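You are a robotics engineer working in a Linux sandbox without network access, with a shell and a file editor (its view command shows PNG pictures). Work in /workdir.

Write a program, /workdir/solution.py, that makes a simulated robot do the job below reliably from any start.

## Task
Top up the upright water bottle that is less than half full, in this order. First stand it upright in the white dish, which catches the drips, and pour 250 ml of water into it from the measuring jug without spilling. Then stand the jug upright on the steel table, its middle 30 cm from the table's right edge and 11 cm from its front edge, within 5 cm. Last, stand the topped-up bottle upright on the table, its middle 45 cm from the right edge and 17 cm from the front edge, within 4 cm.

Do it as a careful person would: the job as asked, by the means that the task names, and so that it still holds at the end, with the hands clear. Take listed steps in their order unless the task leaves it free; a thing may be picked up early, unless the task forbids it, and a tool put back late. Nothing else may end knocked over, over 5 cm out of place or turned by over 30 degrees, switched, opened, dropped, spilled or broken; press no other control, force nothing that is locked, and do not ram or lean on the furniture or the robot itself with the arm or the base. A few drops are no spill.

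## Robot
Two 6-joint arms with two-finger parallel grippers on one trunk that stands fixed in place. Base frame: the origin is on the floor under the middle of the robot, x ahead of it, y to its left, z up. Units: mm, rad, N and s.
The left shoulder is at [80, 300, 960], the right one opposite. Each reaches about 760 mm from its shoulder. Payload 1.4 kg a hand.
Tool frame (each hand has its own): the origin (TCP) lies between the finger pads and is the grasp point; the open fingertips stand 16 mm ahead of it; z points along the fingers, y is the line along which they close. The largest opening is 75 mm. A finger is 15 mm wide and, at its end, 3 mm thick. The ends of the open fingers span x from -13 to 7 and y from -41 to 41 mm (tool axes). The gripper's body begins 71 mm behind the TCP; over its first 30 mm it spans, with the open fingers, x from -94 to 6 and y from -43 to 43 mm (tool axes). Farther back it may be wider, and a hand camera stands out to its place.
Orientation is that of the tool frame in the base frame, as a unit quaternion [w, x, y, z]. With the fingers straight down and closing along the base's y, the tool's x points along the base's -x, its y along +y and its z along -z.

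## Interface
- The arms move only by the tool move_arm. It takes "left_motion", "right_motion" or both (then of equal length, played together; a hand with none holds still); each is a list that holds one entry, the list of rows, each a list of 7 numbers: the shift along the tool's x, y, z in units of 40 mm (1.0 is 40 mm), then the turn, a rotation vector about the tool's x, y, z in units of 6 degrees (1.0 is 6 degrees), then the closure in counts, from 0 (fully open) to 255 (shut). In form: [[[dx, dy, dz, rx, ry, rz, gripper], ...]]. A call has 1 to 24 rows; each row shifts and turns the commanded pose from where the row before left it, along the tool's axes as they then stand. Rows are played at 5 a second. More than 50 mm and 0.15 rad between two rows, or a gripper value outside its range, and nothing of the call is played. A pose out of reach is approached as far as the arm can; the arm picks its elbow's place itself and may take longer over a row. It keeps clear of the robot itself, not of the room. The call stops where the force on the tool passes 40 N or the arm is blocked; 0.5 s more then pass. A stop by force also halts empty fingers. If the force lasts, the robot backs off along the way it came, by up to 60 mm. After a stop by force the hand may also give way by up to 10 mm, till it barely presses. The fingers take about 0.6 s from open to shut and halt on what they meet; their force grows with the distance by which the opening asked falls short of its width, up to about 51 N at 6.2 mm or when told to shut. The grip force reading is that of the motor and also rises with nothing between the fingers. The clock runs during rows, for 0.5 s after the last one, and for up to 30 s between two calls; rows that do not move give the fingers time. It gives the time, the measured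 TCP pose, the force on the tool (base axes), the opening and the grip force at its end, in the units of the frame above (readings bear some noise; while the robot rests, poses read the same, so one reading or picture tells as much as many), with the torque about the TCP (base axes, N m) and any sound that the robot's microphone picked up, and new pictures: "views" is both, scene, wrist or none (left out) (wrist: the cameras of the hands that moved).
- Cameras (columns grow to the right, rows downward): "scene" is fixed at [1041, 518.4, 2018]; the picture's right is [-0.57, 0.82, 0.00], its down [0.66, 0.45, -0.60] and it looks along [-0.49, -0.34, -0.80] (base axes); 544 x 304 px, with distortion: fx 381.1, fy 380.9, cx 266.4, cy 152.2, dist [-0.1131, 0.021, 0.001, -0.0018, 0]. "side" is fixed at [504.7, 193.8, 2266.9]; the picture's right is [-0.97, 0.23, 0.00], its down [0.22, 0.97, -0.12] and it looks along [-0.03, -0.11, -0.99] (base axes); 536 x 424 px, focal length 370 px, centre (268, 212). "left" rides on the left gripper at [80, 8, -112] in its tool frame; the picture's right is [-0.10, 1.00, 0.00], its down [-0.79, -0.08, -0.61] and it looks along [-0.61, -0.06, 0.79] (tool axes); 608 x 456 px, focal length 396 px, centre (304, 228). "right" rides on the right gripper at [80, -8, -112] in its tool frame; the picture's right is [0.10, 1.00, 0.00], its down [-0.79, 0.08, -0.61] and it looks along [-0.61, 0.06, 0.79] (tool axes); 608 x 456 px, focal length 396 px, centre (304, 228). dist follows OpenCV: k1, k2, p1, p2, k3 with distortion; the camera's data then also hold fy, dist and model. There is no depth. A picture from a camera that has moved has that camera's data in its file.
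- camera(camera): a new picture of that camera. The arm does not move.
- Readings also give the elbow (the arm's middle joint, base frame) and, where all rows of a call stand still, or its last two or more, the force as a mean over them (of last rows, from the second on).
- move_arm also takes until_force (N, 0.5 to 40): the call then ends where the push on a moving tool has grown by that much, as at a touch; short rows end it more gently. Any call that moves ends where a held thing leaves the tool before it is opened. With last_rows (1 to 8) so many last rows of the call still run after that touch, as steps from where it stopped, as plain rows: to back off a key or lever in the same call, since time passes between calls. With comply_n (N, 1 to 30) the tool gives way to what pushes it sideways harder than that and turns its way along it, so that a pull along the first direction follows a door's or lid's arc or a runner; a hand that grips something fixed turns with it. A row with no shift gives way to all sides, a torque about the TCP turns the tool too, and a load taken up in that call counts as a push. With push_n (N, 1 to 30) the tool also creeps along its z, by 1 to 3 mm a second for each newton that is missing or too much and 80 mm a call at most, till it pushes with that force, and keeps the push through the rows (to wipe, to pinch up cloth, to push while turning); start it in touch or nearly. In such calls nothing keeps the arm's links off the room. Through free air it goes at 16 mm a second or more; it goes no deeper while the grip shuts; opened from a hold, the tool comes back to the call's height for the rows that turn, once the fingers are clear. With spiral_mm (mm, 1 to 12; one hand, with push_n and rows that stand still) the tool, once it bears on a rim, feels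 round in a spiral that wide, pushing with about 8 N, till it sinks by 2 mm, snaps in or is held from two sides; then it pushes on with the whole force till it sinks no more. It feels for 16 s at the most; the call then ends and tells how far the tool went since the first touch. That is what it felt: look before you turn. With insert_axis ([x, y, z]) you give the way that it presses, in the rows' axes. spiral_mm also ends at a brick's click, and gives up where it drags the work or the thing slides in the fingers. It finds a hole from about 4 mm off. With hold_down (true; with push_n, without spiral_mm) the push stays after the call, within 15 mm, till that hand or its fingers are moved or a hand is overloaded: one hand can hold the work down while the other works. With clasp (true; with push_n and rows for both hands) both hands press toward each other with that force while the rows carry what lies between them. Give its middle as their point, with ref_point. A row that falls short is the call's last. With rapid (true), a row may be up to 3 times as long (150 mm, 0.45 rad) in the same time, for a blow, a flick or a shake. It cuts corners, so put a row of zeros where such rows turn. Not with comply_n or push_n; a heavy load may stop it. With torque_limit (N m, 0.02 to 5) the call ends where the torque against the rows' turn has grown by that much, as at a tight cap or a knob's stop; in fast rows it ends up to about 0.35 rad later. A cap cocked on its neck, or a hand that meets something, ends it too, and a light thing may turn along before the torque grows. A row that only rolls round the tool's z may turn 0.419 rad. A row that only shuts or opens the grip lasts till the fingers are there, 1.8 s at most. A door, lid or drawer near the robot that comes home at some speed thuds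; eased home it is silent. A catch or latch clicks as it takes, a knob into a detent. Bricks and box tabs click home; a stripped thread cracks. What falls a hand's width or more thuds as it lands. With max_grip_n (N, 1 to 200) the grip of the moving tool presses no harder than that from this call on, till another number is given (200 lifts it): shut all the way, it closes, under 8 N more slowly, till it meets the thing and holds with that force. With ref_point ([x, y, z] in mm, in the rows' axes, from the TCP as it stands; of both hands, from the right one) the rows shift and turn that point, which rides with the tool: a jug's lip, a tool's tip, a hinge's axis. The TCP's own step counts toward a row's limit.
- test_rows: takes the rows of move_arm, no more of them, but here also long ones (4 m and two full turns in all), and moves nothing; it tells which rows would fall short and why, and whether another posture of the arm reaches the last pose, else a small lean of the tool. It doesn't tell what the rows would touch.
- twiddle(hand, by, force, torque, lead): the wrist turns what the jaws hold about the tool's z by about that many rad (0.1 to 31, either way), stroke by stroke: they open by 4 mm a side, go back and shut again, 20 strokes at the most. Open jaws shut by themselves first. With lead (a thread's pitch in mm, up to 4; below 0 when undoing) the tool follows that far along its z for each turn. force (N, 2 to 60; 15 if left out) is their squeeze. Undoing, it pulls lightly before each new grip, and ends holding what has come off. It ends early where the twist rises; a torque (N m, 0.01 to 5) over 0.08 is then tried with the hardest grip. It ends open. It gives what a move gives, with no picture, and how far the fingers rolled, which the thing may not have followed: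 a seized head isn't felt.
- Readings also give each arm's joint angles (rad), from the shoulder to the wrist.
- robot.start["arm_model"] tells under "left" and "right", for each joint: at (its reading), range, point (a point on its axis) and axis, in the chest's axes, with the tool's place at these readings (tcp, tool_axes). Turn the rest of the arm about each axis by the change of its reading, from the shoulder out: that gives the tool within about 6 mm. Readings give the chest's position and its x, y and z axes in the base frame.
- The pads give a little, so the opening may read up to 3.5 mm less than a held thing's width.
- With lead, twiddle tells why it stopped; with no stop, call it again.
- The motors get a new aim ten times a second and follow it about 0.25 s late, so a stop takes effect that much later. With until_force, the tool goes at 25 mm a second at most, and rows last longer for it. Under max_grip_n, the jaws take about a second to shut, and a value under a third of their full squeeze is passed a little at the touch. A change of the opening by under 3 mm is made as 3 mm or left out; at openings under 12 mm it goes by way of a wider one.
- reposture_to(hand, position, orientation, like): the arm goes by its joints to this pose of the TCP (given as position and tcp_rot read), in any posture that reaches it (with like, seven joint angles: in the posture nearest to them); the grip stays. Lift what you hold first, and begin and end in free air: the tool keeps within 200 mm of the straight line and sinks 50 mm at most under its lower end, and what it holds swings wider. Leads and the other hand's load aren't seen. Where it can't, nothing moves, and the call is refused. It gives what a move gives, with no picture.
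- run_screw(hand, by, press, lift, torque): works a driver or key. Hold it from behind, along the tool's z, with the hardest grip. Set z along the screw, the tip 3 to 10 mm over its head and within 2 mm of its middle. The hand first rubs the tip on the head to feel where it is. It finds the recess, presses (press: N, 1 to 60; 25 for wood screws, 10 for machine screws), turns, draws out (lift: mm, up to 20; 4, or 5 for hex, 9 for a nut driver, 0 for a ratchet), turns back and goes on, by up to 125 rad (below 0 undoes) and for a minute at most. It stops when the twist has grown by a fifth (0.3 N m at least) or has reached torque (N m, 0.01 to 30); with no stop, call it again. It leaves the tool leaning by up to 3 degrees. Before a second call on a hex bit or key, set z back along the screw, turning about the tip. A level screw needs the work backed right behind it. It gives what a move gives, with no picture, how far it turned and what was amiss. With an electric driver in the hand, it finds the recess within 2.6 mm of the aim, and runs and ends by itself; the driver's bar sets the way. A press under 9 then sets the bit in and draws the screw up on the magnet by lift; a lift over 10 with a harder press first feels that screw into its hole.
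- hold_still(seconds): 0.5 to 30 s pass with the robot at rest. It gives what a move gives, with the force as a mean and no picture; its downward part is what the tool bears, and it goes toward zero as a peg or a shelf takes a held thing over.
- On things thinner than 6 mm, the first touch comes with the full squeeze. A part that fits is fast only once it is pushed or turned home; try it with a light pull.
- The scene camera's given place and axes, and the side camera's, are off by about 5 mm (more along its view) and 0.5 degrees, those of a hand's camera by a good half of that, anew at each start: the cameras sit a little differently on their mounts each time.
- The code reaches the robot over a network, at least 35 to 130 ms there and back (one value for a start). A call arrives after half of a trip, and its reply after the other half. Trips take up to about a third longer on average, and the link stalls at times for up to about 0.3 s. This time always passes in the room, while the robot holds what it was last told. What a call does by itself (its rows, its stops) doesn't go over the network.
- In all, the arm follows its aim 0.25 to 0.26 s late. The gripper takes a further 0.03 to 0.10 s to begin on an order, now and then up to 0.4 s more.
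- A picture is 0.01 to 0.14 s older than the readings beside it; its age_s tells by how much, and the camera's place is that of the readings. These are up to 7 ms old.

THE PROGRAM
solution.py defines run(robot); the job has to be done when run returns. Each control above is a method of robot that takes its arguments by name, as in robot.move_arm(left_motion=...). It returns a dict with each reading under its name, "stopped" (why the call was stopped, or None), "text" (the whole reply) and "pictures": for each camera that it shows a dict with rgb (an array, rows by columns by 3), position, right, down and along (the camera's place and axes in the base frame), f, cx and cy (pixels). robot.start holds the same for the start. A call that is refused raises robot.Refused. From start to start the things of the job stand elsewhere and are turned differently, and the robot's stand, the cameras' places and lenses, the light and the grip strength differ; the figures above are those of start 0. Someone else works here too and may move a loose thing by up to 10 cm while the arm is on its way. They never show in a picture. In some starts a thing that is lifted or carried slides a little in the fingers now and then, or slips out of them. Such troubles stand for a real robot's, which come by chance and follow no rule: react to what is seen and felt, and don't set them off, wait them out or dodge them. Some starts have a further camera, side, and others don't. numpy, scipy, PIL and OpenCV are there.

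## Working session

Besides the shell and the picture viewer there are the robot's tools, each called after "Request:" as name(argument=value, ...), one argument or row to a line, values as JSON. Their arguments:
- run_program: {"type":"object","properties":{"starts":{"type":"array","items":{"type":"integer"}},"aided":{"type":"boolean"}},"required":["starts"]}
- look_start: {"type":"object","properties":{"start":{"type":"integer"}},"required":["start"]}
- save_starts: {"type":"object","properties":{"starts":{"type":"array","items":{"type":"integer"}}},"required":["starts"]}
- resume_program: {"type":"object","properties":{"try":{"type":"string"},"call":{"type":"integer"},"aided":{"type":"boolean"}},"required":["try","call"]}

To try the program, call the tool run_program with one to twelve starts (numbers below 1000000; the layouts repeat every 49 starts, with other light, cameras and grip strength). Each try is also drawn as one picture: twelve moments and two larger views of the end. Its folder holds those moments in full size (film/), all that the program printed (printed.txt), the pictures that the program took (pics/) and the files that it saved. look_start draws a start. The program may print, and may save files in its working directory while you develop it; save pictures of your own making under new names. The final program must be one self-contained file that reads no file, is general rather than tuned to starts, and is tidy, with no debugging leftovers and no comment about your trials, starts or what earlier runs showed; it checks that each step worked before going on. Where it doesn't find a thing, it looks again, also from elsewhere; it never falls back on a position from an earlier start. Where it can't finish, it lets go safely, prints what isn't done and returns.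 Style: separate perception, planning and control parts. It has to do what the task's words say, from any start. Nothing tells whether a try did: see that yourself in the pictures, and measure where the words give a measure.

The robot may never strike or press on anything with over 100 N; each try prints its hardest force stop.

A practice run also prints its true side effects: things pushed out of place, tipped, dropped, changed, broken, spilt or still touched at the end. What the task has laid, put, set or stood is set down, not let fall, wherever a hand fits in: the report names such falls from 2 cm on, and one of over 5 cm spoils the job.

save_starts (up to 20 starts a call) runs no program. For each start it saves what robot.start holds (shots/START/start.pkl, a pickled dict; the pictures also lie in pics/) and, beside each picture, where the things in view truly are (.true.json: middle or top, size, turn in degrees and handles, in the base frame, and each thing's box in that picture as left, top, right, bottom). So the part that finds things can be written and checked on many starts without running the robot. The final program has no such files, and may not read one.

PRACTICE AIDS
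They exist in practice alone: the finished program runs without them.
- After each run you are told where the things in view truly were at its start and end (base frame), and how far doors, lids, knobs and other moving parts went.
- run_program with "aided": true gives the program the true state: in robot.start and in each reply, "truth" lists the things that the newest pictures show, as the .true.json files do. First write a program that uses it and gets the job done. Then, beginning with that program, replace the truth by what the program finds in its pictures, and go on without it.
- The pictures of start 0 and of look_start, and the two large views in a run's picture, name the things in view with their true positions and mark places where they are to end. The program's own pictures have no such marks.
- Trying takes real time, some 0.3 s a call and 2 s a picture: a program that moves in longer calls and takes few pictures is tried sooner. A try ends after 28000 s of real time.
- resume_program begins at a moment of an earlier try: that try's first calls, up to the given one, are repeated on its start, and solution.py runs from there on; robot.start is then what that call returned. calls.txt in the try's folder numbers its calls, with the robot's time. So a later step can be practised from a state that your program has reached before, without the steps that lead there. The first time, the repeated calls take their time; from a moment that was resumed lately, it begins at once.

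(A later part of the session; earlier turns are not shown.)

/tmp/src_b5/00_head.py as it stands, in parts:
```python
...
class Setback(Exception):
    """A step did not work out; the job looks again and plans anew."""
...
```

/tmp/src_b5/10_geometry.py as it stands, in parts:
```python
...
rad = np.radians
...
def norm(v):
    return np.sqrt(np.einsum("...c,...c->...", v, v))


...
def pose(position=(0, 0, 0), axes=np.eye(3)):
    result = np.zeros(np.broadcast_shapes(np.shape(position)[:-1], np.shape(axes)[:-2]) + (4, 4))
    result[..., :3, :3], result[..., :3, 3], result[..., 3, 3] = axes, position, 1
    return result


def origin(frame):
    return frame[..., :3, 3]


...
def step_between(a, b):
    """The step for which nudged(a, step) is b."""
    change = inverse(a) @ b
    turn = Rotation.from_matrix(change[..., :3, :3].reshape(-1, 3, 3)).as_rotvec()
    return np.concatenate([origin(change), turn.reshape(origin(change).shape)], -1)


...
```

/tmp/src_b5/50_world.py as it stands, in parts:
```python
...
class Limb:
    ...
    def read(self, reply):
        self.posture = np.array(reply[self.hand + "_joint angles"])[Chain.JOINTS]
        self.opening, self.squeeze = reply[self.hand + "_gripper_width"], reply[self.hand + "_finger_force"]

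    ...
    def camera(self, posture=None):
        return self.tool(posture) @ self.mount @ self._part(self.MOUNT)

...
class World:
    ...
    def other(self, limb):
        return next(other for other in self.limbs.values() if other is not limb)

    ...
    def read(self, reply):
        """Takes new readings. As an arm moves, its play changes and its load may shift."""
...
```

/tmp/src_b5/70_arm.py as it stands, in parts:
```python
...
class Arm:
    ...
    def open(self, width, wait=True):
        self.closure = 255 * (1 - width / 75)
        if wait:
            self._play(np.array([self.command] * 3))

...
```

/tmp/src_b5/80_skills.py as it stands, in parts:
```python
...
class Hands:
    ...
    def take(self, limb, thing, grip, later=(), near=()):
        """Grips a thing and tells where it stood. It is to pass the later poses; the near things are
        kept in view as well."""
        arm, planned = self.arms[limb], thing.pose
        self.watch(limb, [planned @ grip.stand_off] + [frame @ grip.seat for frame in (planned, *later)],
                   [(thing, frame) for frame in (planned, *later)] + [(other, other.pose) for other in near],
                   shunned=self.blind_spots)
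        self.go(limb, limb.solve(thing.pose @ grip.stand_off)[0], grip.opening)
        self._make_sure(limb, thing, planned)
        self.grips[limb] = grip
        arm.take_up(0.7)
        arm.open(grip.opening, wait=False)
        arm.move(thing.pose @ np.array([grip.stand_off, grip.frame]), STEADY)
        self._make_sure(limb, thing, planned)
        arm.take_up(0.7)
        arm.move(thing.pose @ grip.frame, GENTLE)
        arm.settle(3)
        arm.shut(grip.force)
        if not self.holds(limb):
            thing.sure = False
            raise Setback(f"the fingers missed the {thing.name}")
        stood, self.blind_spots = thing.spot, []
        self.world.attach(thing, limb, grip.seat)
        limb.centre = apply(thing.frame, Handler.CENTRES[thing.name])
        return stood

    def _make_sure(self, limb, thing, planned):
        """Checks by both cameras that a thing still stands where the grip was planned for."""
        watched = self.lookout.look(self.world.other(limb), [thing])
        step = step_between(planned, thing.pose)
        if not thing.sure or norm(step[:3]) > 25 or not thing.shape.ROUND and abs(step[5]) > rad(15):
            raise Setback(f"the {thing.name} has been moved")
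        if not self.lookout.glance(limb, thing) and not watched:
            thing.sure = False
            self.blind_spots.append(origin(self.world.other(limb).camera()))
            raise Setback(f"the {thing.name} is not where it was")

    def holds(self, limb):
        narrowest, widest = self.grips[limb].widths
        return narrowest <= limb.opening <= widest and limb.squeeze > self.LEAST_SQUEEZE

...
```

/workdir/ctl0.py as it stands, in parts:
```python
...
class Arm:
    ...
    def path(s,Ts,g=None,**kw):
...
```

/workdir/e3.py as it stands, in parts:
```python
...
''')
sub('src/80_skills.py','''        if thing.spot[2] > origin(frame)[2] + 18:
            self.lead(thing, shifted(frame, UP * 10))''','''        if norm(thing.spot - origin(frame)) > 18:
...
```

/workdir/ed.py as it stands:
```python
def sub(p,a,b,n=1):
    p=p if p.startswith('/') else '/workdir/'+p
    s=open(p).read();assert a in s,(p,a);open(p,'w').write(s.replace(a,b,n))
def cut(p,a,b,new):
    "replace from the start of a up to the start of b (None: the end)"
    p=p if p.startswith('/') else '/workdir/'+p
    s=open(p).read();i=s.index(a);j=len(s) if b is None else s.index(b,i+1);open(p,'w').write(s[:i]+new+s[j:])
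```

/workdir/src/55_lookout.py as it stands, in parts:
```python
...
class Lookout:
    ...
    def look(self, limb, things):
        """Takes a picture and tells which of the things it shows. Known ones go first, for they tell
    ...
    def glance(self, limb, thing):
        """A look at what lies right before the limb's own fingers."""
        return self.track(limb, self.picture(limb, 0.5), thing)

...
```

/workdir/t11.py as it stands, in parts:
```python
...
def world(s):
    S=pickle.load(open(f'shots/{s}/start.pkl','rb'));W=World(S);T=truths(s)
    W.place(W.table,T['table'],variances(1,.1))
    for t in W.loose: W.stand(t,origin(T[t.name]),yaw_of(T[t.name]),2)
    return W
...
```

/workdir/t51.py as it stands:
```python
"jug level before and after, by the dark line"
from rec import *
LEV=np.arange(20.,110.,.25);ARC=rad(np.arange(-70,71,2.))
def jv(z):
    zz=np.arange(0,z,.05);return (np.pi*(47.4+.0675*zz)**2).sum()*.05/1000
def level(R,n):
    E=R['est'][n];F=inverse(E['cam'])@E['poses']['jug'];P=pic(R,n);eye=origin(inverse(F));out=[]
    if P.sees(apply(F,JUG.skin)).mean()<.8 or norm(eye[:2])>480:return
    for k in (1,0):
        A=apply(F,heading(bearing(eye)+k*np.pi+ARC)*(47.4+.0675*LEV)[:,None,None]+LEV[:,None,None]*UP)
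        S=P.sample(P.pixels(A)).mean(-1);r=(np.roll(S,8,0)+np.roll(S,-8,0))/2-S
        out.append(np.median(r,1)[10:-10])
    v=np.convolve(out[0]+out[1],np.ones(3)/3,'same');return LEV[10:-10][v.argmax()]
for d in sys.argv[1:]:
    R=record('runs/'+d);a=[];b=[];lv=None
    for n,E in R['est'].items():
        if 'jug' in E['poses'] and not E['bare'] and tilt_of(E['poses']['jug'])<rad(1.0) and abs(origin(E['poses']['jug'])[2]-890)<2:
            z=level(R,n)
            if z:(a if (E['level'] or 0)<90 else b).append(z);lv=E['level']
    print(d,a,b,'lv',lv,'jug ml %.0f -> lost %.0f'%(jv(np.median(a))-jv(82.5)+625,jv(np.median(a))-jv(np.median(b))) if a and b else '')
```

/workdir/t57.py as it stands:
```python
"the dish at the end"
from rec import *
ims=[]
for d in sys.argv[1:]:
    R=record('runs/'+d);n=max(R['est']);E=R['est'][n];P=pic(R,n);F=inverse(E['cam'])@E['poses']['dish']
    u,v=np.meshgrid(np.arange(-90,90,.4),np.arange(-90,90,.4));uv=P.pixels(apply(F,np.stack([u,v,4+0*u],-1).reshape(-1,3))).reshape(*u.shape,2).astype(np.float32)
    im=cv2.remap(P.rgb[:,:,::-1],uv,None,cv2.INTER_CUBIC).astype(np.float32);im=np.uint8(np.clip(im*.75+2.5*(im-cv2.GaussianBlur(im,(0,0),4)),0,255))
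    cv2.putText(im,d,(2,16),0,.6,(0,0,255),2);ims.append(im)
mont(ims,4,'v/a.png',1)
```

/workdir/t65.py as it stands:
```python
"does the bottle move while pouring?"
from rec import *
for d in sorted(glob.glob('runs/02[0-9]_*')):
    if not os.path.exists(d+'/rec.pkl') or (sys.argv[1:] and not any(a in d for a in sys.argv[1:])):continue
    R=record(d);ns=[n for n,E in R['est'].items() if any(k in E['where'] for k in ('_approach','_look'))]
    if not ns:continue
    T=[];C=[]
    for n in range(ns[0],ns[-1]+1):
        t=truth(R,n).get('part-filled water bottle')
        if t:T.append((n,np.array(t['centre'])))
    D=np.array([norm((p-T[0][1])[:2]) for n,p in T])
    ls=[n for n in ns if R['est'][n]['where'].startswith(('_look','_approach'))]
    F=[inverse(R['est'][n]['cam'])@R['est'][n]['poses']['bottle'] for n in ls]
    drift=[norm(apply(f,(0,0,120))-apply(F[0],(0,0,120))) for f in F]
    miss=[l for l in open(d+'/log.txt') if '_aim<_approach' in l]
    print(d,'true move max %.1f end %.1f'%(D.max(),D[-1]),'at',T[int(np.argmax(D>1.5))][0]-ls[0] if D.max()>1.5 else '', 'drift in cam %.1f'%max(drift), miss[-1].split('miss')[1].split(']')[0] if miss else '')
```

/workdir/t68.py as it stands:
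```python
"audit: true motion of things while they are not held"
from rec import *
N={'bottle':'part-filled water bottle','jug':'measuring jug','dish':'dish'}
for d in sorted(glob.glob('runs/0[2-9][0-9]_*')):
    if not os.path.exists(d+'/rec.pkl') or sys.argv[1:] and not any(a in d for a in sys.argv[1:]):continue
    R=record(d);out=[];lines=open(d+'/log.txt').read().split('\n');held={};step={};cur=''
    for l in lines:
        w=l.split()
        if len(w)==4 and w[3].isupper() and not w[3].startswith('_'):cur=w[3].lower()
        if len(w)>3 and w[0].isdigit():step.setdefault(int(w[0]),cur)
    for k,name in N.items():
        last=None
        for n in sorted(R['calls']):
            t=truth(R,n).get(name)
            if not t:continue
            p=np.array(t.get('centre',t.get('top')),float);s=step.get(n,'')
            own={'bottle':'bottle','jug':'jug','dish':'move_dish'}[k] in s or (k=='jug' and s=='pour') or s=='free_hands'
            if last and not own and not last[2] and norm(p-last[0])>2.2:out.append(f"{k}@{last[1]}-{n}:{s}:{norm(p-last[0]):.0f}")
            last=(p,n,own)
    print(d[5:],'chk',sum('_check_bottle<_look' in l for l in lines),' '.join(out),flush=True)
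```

```bash
cd /workdir && export OMP_NUM_THREADS=1 OPENBLAS_NUM_THREADS=1 && grep -v " rep " runs/023_start179/log.txt | awk '$1+0>=40' | cut -c1-250
```

```text
 40   73.5   359s   l 5 take<take_bottle<stand_bottle_in_dish<g miss[ 0. -1. -0.] dq[ 0.1  0.4 -0.9  0.8 -0.1 -0.2] w24.1 g25.5 F[-1. -1. -0.] W0.0 lead5 
 41   77.2   366s   l 3 lift<take_bottle<stand_bottle_in_dish<g miss[ 1. -1.  1.] dq[ 0.1  0.4 -1.   0.7 -0.  -0.2] w23.8 g25.4 F[-11.   4.  -7.] W2.3 lead24 
 42   78.4   387s   l 5 move<lead<lift<take_bottle miss[-1.  1.  6.] dq[-0.1  0.6 -2.4  1.2  0.1 -0. ] w23.8 g24.1 F[-8.  2. -7.] W2.3 lead22 
 43   80.1   389s      fit bottle 0.38 sh0.83 su0.6
 43   80.1   389s   pic r look<check<lift<take_bottle dish[577.  -7. 890.] err[ 7. -4. -0.] bottle*[670. 135. 960.] err[ 6. -5. -1.] tilt1/1 jug[ 651. -216.  890.] err[-0. -5. -0.] dyaw1 lv72
 44   80.1   404s   l 11 move<lead<carry<hover miss[  6.   1. -13.] dq[-0.3  1.6 -0.8  0.8 -0.2 -0.3] w23.8 g24.7 F[ 7. -2.  1.] W2.3 lead22 
 45   83.6   408s   l 2 settle<carry<hover<stand_bottle_in_dish miss[ 2. -0. -6.] dq[-0.1  0.8 -0.4  0.4 -0.2 -0. ] w23.8 g24.9 F[ 4. -2. -1.] W2.3 lead31 
 46   84.6   411s   l 1 settle<carry<hover<stand_bottle_in_dish miss[-1. -0.  1.] dq[-0.   0.  -0.3  0.4 -0.2 -0. ] w23.8 g24.6 F[ 9. -6.  4.] W2.3 lead36 
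 47   85.3   413s      fit bottle 0.47 sh0.85 su0.8
 47   85.3   414s   pic r look<check<confirm<hover dish[577.  -7. 890.] err[ 7. -4. -0.] bottle*[578.  -8. 956.] err[ 4. -6.  2.] tilt0/0 jug[ 651. -216.  890.] err[ 0. -5. -0.] dyaw1 lv72
 48   85.3   424s   r 5 travel<go<watch<confirm miss[2. 1. 3.] dq[ 0.3  0.2 -0.3 -0.5  0.4 -0.4] w75.1 g0.1 F[1. 0. 3.] W0.0 lead0 
 49   88.9   427s      fit dish 0.38 sh0.85 su0.8
 49   88.9   427s      fit bottle 0.34 sh0.82 su1.6
 49   88.9   428s   pic r look<check<confirm<hover dish[577.  -8. 890.] err[ 7. -5. -0.] bottle*[579.  -9. 956.] err[ 5. -6.  1.] tilt0/0 jug[ 651. -216.  890.] err[ 0. -5. -0.] dyaw1 lv72
 50   88.9   436s   l 4 move<lead<put<set_down miss[-0. -0.  1.] dq[ 0.   0.1 -0.4  0.4  0.   0.1] w23.8 g24.8 F[ 6. -3.  2.] W2.3 lead36 
 51   91.8   439s   l 3 move<lead<put<set_down miss[-1. -1.  3.] dq[ 0.2 -0.1 -0.5  0.4  0.   0.1] w23.8 g25.2 F[ 3. -2. -1.] W2.3 lead36 
 52   93.0   444s   l 4 put<set_down<stand_bottle_in_dish<g miss[0. 0. 0.] dq[-0.1  0.1 -0.2  0.2 -0.1  0. ] w23.8 g25.0 F[ 3. -2.  2.] W0.0 lead0 
 53   94.3   450s   l 2 let_go<put<set_down<stand_bottle_in_dish miss[0. 0. 0.] dq[-0.1  0.1 -0.2  0.2 -0.1  0. ] w74.5 g0.0 F[-0. -1. -0.] W0.0 lead0 
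 54   95.5   460s   l 6 move<let_go<put<set_down miss[ 4. -1. -1.] dq[-0.1  0.8 -0.5 -0.3 -0.1 -0.1] w74.5 g0.2 F[ 7. -4.  2.] W0.0 lead0 
 55   97.3   463s      fit dish 0.36 sh0.85 su1.2
 55   97.3   463s      fit bottle 0.39 sh0.81 su0.7
 55   97.3   463s   pic r look<set_down<stand_bottle_in_dish<g dish[577.  -9. 890.] err[ 7. -6. -0.] bottle[580.  -5. 894.] err[ 9. -2. -0.] jug[ 651. -216.  890.] err[-0. -5. -0.] dyaw1 lv72
 55   97.3   463s TURN_JUG
 56   97.3   512s   l 14 travel<go<watch<take miss[-2. -1.  5.] dq[ 0.2 -1.   1.1 -0.9  0.4  0.4] w74.5 g0.1 F[-7. -0. -2.] W0.0 lead0 
 57  103.9   538s   r 16 travel<go<take<turn_jug miss[-3. -3.  3.] dq[-0.2 -1.   1.   0.  -0.4 -0.3] w42.2 g0.1 F[-0. -0. -0.] W0.0 lead0 
 58  107.7   540s   pic l look<_make_sure<take<turn_jug dish[577.  -9. 890.] err[ 7. -6. -0.] bottle[580.  -5. 894.] err[ 9. -2. -0.] jug[ 651. -216.  890.] err[-0. -5. -0.] dyaw1 lv72
 59  107.7   547s      fit jug 0.37 sh0.25 su1.5
 59  107.7   547s   pic r glance<_make_sure<take<turn_jug dish[577.  -8. 890.] err[ 7. -5. -0.] bottle[579.  -5. 894.] err[ 8. -2. -0.] jug[ 651. -217.  890.] err[-0. -6. -0.] dyaw1 lv72
 60  107.7   558s   r 5 move<take<turn_jug<g miss[ 2.  2. -9.] dq[ 0.2  1.3 -0.6  0.1  0.2 -0. ] w42.2 g0.1 F[8. 3. 2.] W0.0 lead3 
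 61  110.7   562s   pic l look<_make_sure<take<turn_jug dish[577.  -8. 890.] err[ 7. -5. -0.] bottle[579.  -5. 894.] err[ 8. -2. -0.] jug[ 651. -217.  890.] err[-0. -6. -0.] dyaw1 lv72
 62  110.7   572s   pic r glance<_make_sure<take<turn_jug dish[577.  -8. 890.] err[ 7. -5. -0.] bottle[579.  -5. 894.] err[ 8. -2. -0.] jug?[ 651. -217.  890.] err[-0. -6. -0.] dyaw1 lv72
 62  110.7   572s RAISED Setback('the jug is not where it was') _make_sure<take<turn_jug<g
 62  110.7   572s FREE_HANDS
 63  110.7   581s   r 2 free<attempt<<genexpr><free_hands miss[-0.  1.  1.] dq[ 0.1  0.  -0.1  0.   0.   0. ] w42.2 g0.0 F[-5. -2. -1.] W0.0 lead3 
 64  113.0   588s   r 2 let_go<free<attempt<<genexpr> miss[-0.  1.  1.] dq[ 0.1  0.  -0.1  0.   0.   0. ] w42.2 g0.0 F[-5. -2. -1.] W0.0 lead3 
 65  114.0   600s   r 5 move<let_go<free<attempt miss[1. 0. 1.] dq[-0.  -0.   0.  -0.4 -0.  -0. ] w42.2 g0.1 F[-13.  -5.  -6.] W0.0 lead3 
 65  115.6   600s FIND_THINGS
 66  115.6   631s   r 16 travel<go<view<seek miss[ 2.  1. -7.] dq[ 0.2  0.9 -0.1  0.   0.4 -0.3] w75.1 g0.0 F[-6.  1. -6.] W0.0 lead0 
 67  120.2   635s      fit jug 0.52 sh0.81 su1.3
 67  120.2   635s      fit table 0.43 sh0.28 su3.6
 67  120.2   635s   pic r look<seek<find_things<g dish[576.  -8. 890.] err[ 6. -5. -0.] bottle[579.  -5. 894.] err[ 8. -2. -0.] jug[ 653. -217.  889.] err[ 1. -6. -1.] dyaw1 lv72
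 67  120.2   635s TURN_JUG
 68  120.2   669s   l 10 travel<go<watch<take miss[ 3. -1. -3.] dq[-0.3  0.9 -0.9  0.7 -0.5 -0.2] w74.5 g0.1 F[ 5. -5.  3.] W0.0 lead0 
 69  125.1   706s   r 15 travel<go<take<turn_jug miss[-2. -2.  9.] dq[-0.2 -0.8 -0.4  0.7 -0.4  0.1] w42.2 g0.1 F[ 1. -1.  2.] W0.0 lead0 
 70  129.2   709s      fit jug 0.33 sh0.82 su0.9
 70  129.2   709s      fit table 0.31 sh0.33 su2.1
 70  129.2   709s   pic l look<_make_sure<take<turn_jug dish[577.  -8. 890.] err[ 7. -5. -0.] bottle[580.  -5. 894.] err[ 9. -2. -0.] jug[ 652. -217.  890.] err[ 1. -6. -0.] dyaw1 lv72
 71  129.2   716s      fit jug 0.40 sh0.20 su1.3
 71  129.2   716s   pic r glance<_make_sure<take<turn_jug dish[577.  -8. 890.] err[ 6. -5. -0.] bottle[579.  -5. 894.] err[ 8. -2. -0.] jug[ 652. -217.  889.] err[ 1. -6. -1.] dyaw1 lv72
 72  129.2   730s   r 5 move<take<turn_jug<g miss[  2.   0. -13.] dq[-0.1  1.3  0.1 -0.2 -0.1  0.1] w42.2 g0.1 F[8. 3. 2.] W0.0 lead6 
 73  131.7   732s      fit table 0.30 sh0.33 su1.1
 73  131.7   732s   pic l look<_make_sure<take<turn_jug dish[577.  -8. 890.] err[ 7. -5. -0.] bottle[579.  -5. 894.] err[ 8. -2. -0.] jug[ 652. -217.  889.] err[ 1. -6. -1.] dyaw1 lv72
 74  131.7   743s   pic r glance<_make_sure<take<turn_jug dish[577.  -8. 890.] err[ 7. -5. -0.] bottle[579.  -5. 894.] err[ 8. -2. -0.] jug?[ 652. -217.  889.] err[ 1. -6. -1.] dyaw1 lv72
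 74  131.7   743s RAISED Setback('the jug is not where it was') _make_sure<take<turn_jug<g
 74  131.7   743s FREE_HANDS
 75  131.7   751s   r 2 free<attempt<<genexpr><free_hands miss[ 0. -2. -2.] dq[-0.1  0.1  0.1 -0.1  0.1 -0.1] w42.2 g0.1 F[-3. -0.  1.] W0.0 lead6 
 76  133.8   758s   r 2 let_go<free<attempt<<genexpr> miss[ 0. -0. -1.] dq[ 0.   0.1  0.  -0.1  0.1 -0.1] w42.2 g0.1 F[-3. -2. -1.] W0.0 lead6 
 77  134.8   767s   r 5 move<let_go<free<attempt miss[ 0. -0. -1.] dq[-0.  -0.2  0.6 -0.5  0.1 -0.1] w42.2 g0.2 F[-9. -3. -4.] W0.0 lead6 
 77  136.3   767s FREE_HANDS
 77  136.3   767s EXTRA
 78  136.3   802s   r 14 travel<go<view<run miss[ 1.  0. -2.] dq[ 0.1  0.4 -0.1 -0.1  0.2  0.3] w75.1 g0.1 F[ 6. -1.  2.] W0.0 lead0 
 79  140.4   805s      fit jug 0.30 sh0.99 su1.2
 79  140.4   805s   pic r look<run<<module><_run_code dish[577.  -8. 890.] err[ 7. -5. -0.] bottle[580.  -5. 894.] err[ 9. -2. -0.] jug[ 653. -217.  889.] err[ 1. -6. -1.] dyaw1 lv72
 80  140.4   830s   l 10 travel<go<view<run miss[0. 3. 1.] dq[-0.2 -0.6  0.7 -0.5 -0.2  0.5] w74.5 g0.1 F[-4.  7. -1.] W0.0 lead0 
 81  144.1   835s      fit dish 0.51 sh0.75 su2.3
 81  144.1   835s      fit table 0.37 sh0.11 su2.7
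 81  144.1   835s   pic l look<run<<module><_run_code dish[575.  -7. 890.] err[ 5. -4. -0.] bottle[578.  -4. 894.] err[ 7. -1. -0.] jug[ 653. -216.  889.] err[ 2. -5. -1.] dyaw1 lv72
 81  144.1   835s END
```

```bash
cd /workdir && export OMP_NUM_THREADS=1 OPENBLAS_NUM_THREADS=1 && timeout 200 python3 t65.py 023_ ; timeout 100 python3 t68.py 023_; timeout 250 python3 t51.py 023_start174 023_start176 023_start177 023_start178 023_start180 023_start181 023_start184 2>&1 | sed 's/np.float64//g; s/[()]//g' | sed 's/\[[^]]*\]//' | cut -c1-330
```

```text
runs/023_start174 true move max 0.0 end 0.0 at  drift in cam 3.1 
runs/023_start176 true move max 0.0 end 0.0 at  drift in cam 3.3 
runs/023_start177 true move max 0.0 end 0.0 at  drift in cam 3.5 
runs/023_start178 true move max 0.0 end 0.0 at  drift in cam 3.9 
runs/023_start180 true move max 0.0 end 0.0 at  drift in cam 3.2 
runs/023_start181 true move max 0.0 end 0.0 at  drift in cam 1.9 
runs/023_start184 true move max 0.0 end 0.0 at  drift in cam 2.2 
023_start174 chk 0 
023_start176 chk 0 
023_start177 chk 0 
023_start178 chk 0 
023_start179 chk 0 
023_start180 chk 0 
023_start181 chk 0 
023_start184 chk 0 
023_start174  [49.75, 35.75, 33.75, 39.5, 47.75, 48.5, 48.75] lv 167.90398234074746 jug ml 590 -> lost 258
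023_start176  [47.75, 47.5] lv 169.96286936354048 jug ml 592 -> lost 261
023_start177  [47.75, 46.5, 46.5, 46.0, 46.25, 47.25, 48.0] lv 169.40512131591737 jug ml 590 -> lost 268
023_start178  [48.25, 46.75, 66.75, 25.0, 46.5, 47.75, 47.75] lv 165.9690324531096 jug ml 594 -> lost 262
023_start180  [49.0, 48.0, 47.75, 46.75, 47.75, 48.75, 49.0] lv 166.89485455163032 jug ml 592 -> lost 258
023_start181  [46.0, 45.0, 89.0, 44.0, 22.75, 23.5, 44.75] lv 173.05238383939945 jug ml 588 -> lost 280
023_start184  [47.75, 46.0, 47.0, 46.75, 45.75, 48.0, 48.0] lv 168.10257574548825 jug ml 601 -> lost 275
```

```bash
cd /workdir && export OMP_NUM_THREADS=1 OPENBLAS_NUM_THREADS=1 && timeout 200 python3 rec.py 023_start179 3 58 61 62 70 73 74; sed -n '/^class Scout/,/^class Handler/p' src/60_plan.py
```

```text
class Scout:
    """Plans where an empty hand goes to look, and by which route."""

    def __init__(self, world):
        self.world = world

    def view(self, room, sights, liking, shunned=()):
        """A posture from which the sets of points show large, unhidden and against the bare table.
        liking rates the camera's place; shunned are places that were of no use."""
        limb = room.limb

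        def cost(postures):
            cameras = limb.camera(postures)
            eyes = origin(cameras)
            total = (3 * unease(room.clearance(postures), 70) + unease(limb.chain.margin(postures), 0.15)
                     + 0.1 * norm(postures - limb.posture))
            total += sum(self._sight_cost(room, cameras, points) for points in sights) / len(sights)
            total += sum(2 * unease(norm(eyes - eye), 200) for eye in shunned)
            return total + liking(eyes)

        best = best_posture(cost, self._aimed_postures(limb, np.concatenate(sights).mean(0)), 0.06, 360)
        return limb.posture if cost(limb.posture[None])[0] < cost(best[None])[0] + 0.15 else best

    @staticmethod
    def _aimed_postures(limb, target):
        """Random postures that have the target in the clear part of the picture."""
        azimuths, dips, rolls, distances, offsets = RANDOM.uniform(
            (-1.6, 0.1, -2.1, 260, 0.1), (1.6, 1.4, 2.1, 560, 0.45), (2500, 5)).T
        sights = tool_pose(target, bearing(target - limb.shoulder) + azimuths, dips)
        cameras = (sights @ standing(np.outer(-distances, UP), rolls + np.pi / 2)
                   @ pose(axes=rotation(np.outer(offsets, (-1, 0, 0)))))
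        postures, misses = limb.chain.solve(cameras @ inverse(limb.mount))
        return np.r_[[limb.posture], postures[(misses < 30) & (limb.chain.margin(postures) > -0.15)]]

    def _sight_cost(self, room, cameras, points):
        points = points[::max(len(points) // 20, 1)]
        eyes = origin(cameras)[:, None]
        inside = room.limb.lens.depth_in_view(apply(inverse(cameras), points))
        hidden = np.clip(1 - inside / 25, 0, 1) + np.maximum(-inside, 0) / 500
        blocked = np.clip(1 - room.arm.sight_gaps(eyes, points[::5]).min(-1) / 20, 0, 1)
        screened = sum(np.clip(1 - screen.sight_gaps(eyes, points).min(-1) / 15, 0, 1).mean(1)
                       for screen in self._screens(points.mean(0)))
        rays = points - eyes
        behind = points + rays * ((points[:, 2] - TABLE_HEIGHT) / np.maximum(-rays[..., 2], 1))[..., None]
        x, y, _ = np.moveaxis(behind - self.world.table.spot, -1, 0)
        cluttered = np.clip(np.maximum.reduce([(x - 280) / 150, -y / 300, -x / 600, (y - 1300) / 300]), 0, 1)
        distance = norm(rays.mean(1))
        return (4 * hidden.mean(1) + 2 * blocked.mean(1) + 3 * screened + 0.8 * cluttered.mean(1)
                + distance / 400 + 4 * unease(distance, 260))

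    def _screens(self, target):
        """The standing things that may hide a target."""
        return [Balls(apply(thing.pose, thing.shape.axis[::2]), thing.shape.radius_at(thing.shape.axis[::2, 2]))
                for thing in (self.world.bottle, self.world.jug)
                if thing.found and not thing.holder and apart(thing.spot, target) > 60]

    def route(self, room, start, goal, opening):
        """Postures that lead to the goal, straight or by one or two stops, or None."""
        def corners(stops):
            rows = np.c_[np.tile(start, (len(stops), 1)), stops, np.tile(goal, (len(stops), 1))]
            return rows.reshape(len(stops), -1, 6)

        def clearances(stops, count):
            ways, shares = corners(stops)[:, :, None], np.linspace(0, 1, count)[:, None]
            return room.clearance(ways[:, :-1] + np.diff(ways, axis=1) * shares, opening).reshape(len(stops), -1)

        def cost(stops):
            ways = corners(stops)
            return (norm(np.diff(ways, axis=1)).sum(1) + 3 * (unease(clearances(stops, 9), 40) ** 2).sum(1)
                    + 10 * unease(room.limb.chain.margin(ways[:, 1:-1]), 0.1).sum(1))

        gaps = clearances(np.zeros((1, 0)), 50)[0]
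        ends = min(gaps[0], gaps[-1])
        if gaps.min() > min(30, ends - 3):
            return goal[None]
        for count in (1, 2, 2):
            shares = RANDOM.uniform(size=(300, count, 1))
            scatter = RANDOM.normal(size=(300, count, 6)) * RANDOM.uniform(0.1, 0.6, (300, 1, 1))
            draws = (start + (goal - start) * np.sort(shares, 1) + scatter).reshape(300, -1)
            stops = best_posture(cost, draws, 0.15, 72)
            if clearances(stops[None], 25).min() > min(15, ends - 5):
                return corners(stops[None])[0, 1:]
        return None


class Handler:
```

View /workdir/v/a.png

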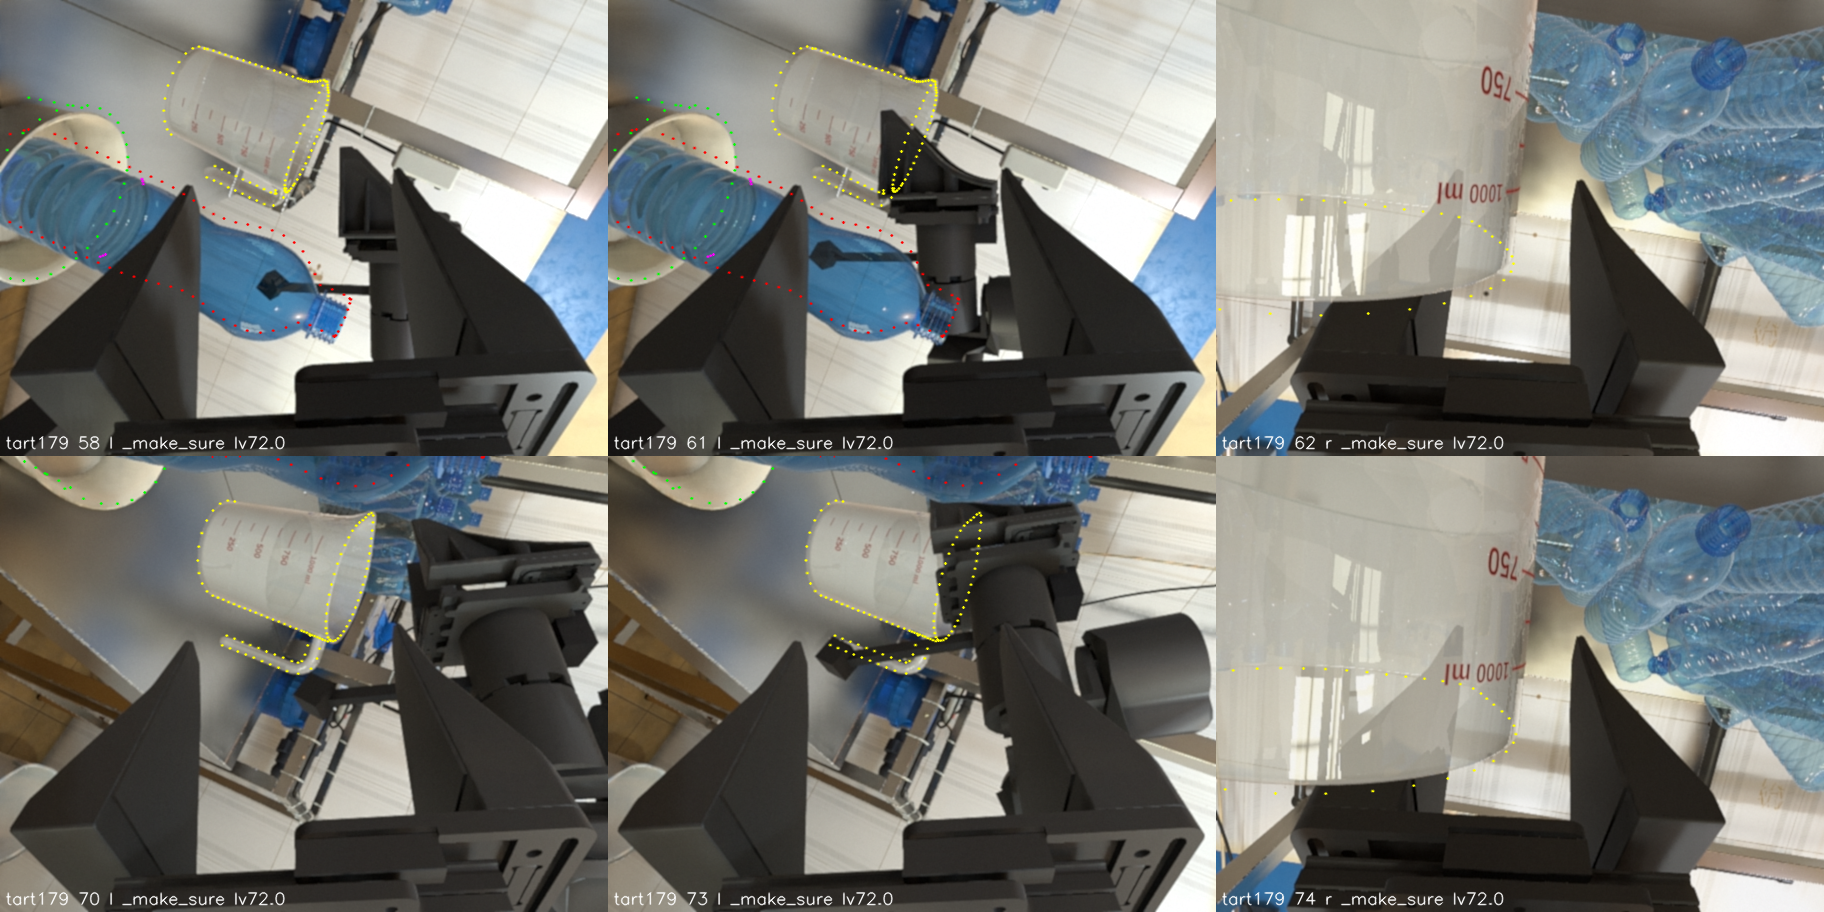

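```bash
cd /workdir && python3 - <<'E'
import glob,collections
C=collections.defaultdict(collections.Counter)
for d in sorted(glob.glob('runs/02[0-9]_*')):
    L=open(d+'/log.txt').read().split('\n');fits=collections.defaultdict(set);seq=[]
    for l in L:
        w=l.split()
        if len(w)>4 and w[3]=='fit':fits[int(w[0])].add(w[4])
    cur=[]
    for l in L:
        w=l.split()
        if len(w)==4 and w[3].isupper():cur=[]
        if len(w)>5 and w[3]=='pic' and '_make_sure' in w[5]:
            step=w[5].split('<')[3];thing={'move_dish':'dish','take_bottle':'bottle'}.get(step,'jug')
            cur.append(thing in fits[int(w[0])])
            if len(cur) in(2,4):C[step,len(cur)//2][tuple(map(int,cur[-2:]))]+=1
for k in sorted(C):print(k,dict(C[k]))
E
```

```text
('move_dish', 1) {(1, 1): 15, (0, 1): 1}
('move_dish', 2) {(1, 1): 13, (0, 1): 3}
('take_bottle', 1) {(1, 1): 74}
('take_bottle', 2) {(1, 1): 74}
('take_jug', 1) {(1, 1): 11, (1, 0): 20}
('take_jug', 2) {(1, 1): 24, (0, 0): 3, (1, 0): 4}
('turn_jug', 1) {(1, 1): 26, (0, 1): 1}
('turn_jug', 2) {(1, 1): 11, (1, 0): 14, (0, 0): 2}
```

```bash
cd /workdir && export OMP_NUM_THREADS=1 OPENBLAS_NUM_THREADS=1 && cat > /tmp/e.py <<'E'
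import sys;sys.path.insert(0,'/workdir')
from ed import *
P='src/80_skills.py'
sub(P,'''        self._make_sure(limb, thing, planned)
        self.grips[limb] = grip
''','''        if not self._sight(limb, thing, planned):
            thing.sure = False
            self.blind_spots.append(origin(self.world.other(limb).camera()))
            raise Setback(f"the {thing.name} is not where it was")
        self.grips[limb] = grip
''')
sub(P,'''        self._make_sure(limb, thing, planned)
''','''        self._sight(limb, thing, planned)
''')
cut(P,'    def _make_sure(','    def holds(','''    def _sight(self, limb, thing, planned):
        """Looks by both cameras whether a thing has left the planned pose. Tells whether one of them saw it."""
        watched = self.lookout.look(self.world.other(limb), [thing])
        step = step_between(planned, thing.pose)
        if not thing.sure or norm(step[:3]) > 25 or not thing.shape.ROUND and abs(step[5]) > rad(15):
            raise Setback(f"the {thing.name} has been moved")
        return bool(self.lookout.glance(limb, thing) or watched)

''')
E
python3 /tmp/e.py; cat t63.py; timeout 300 python3 t63.py 023_start174 023_start176 023_start177 023_start178 023_start180 023_start181 023_start184
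```

```text
"mouth zoom through the pour"
from strip import *
rows=[]
for d in sys.argv[1:]:
    R=record('runs/'+d);ns=pours(R)[0][1:];lv=np.array([R['est'][n]['level'] for n in ns]);k=np.argmax(lv>86)-4;ns=ns[k:]
    ns=ns[:-4:2][:9]+ns[-4:-1]
    for n in ns+[ns[-1]]*(12-len(ns)):
        P=pic(R,n);E=R['est'][n];F=inverse(E['cam'])@E['poses']['bottle'];im,to=rectified(P,F,3.,26,195,258)
        cv2.putText(im,f"{d[-2:]} {E['level']:.0f}",(2,im.shape[0]-6),0,.45,(0,255,255),1,cv2.LINE_AA);rows.append(im)
mont(rows,12,'v/a.png',1)
```

View /workdir/v/a.png

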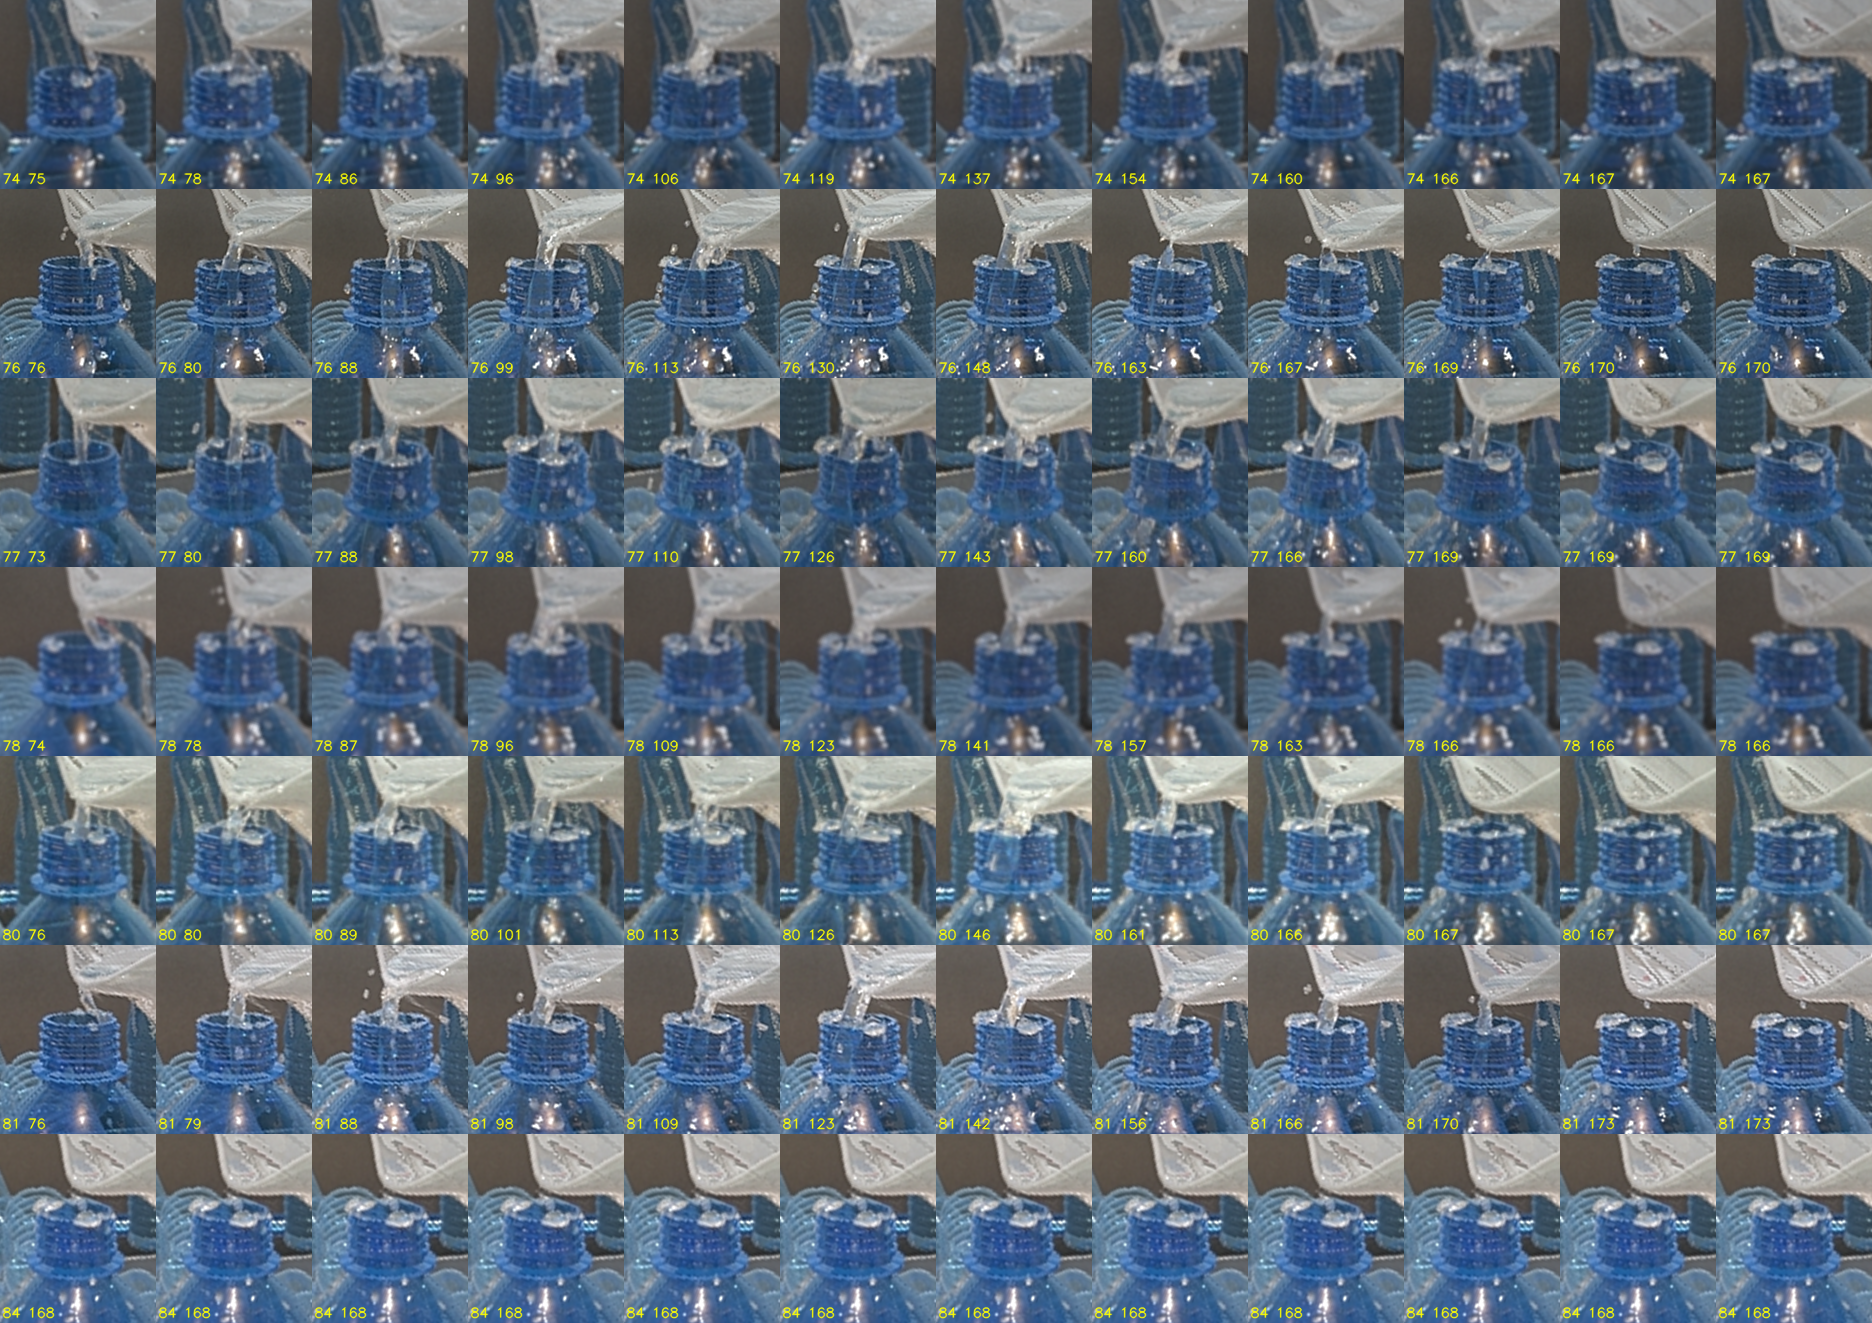

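```bash
cd /workdir && export OMP_NUM_THREADS=1 OPENBLAS_NUM_THREADS=1 && timeout 300 python3 t57.py 023_start174 023_start176 023_start177 023_start178 023_start180 023_start181 023_start184 022_start116 022_start111 022_start113 022_start120 022_start124
```

```text
(no output)
```

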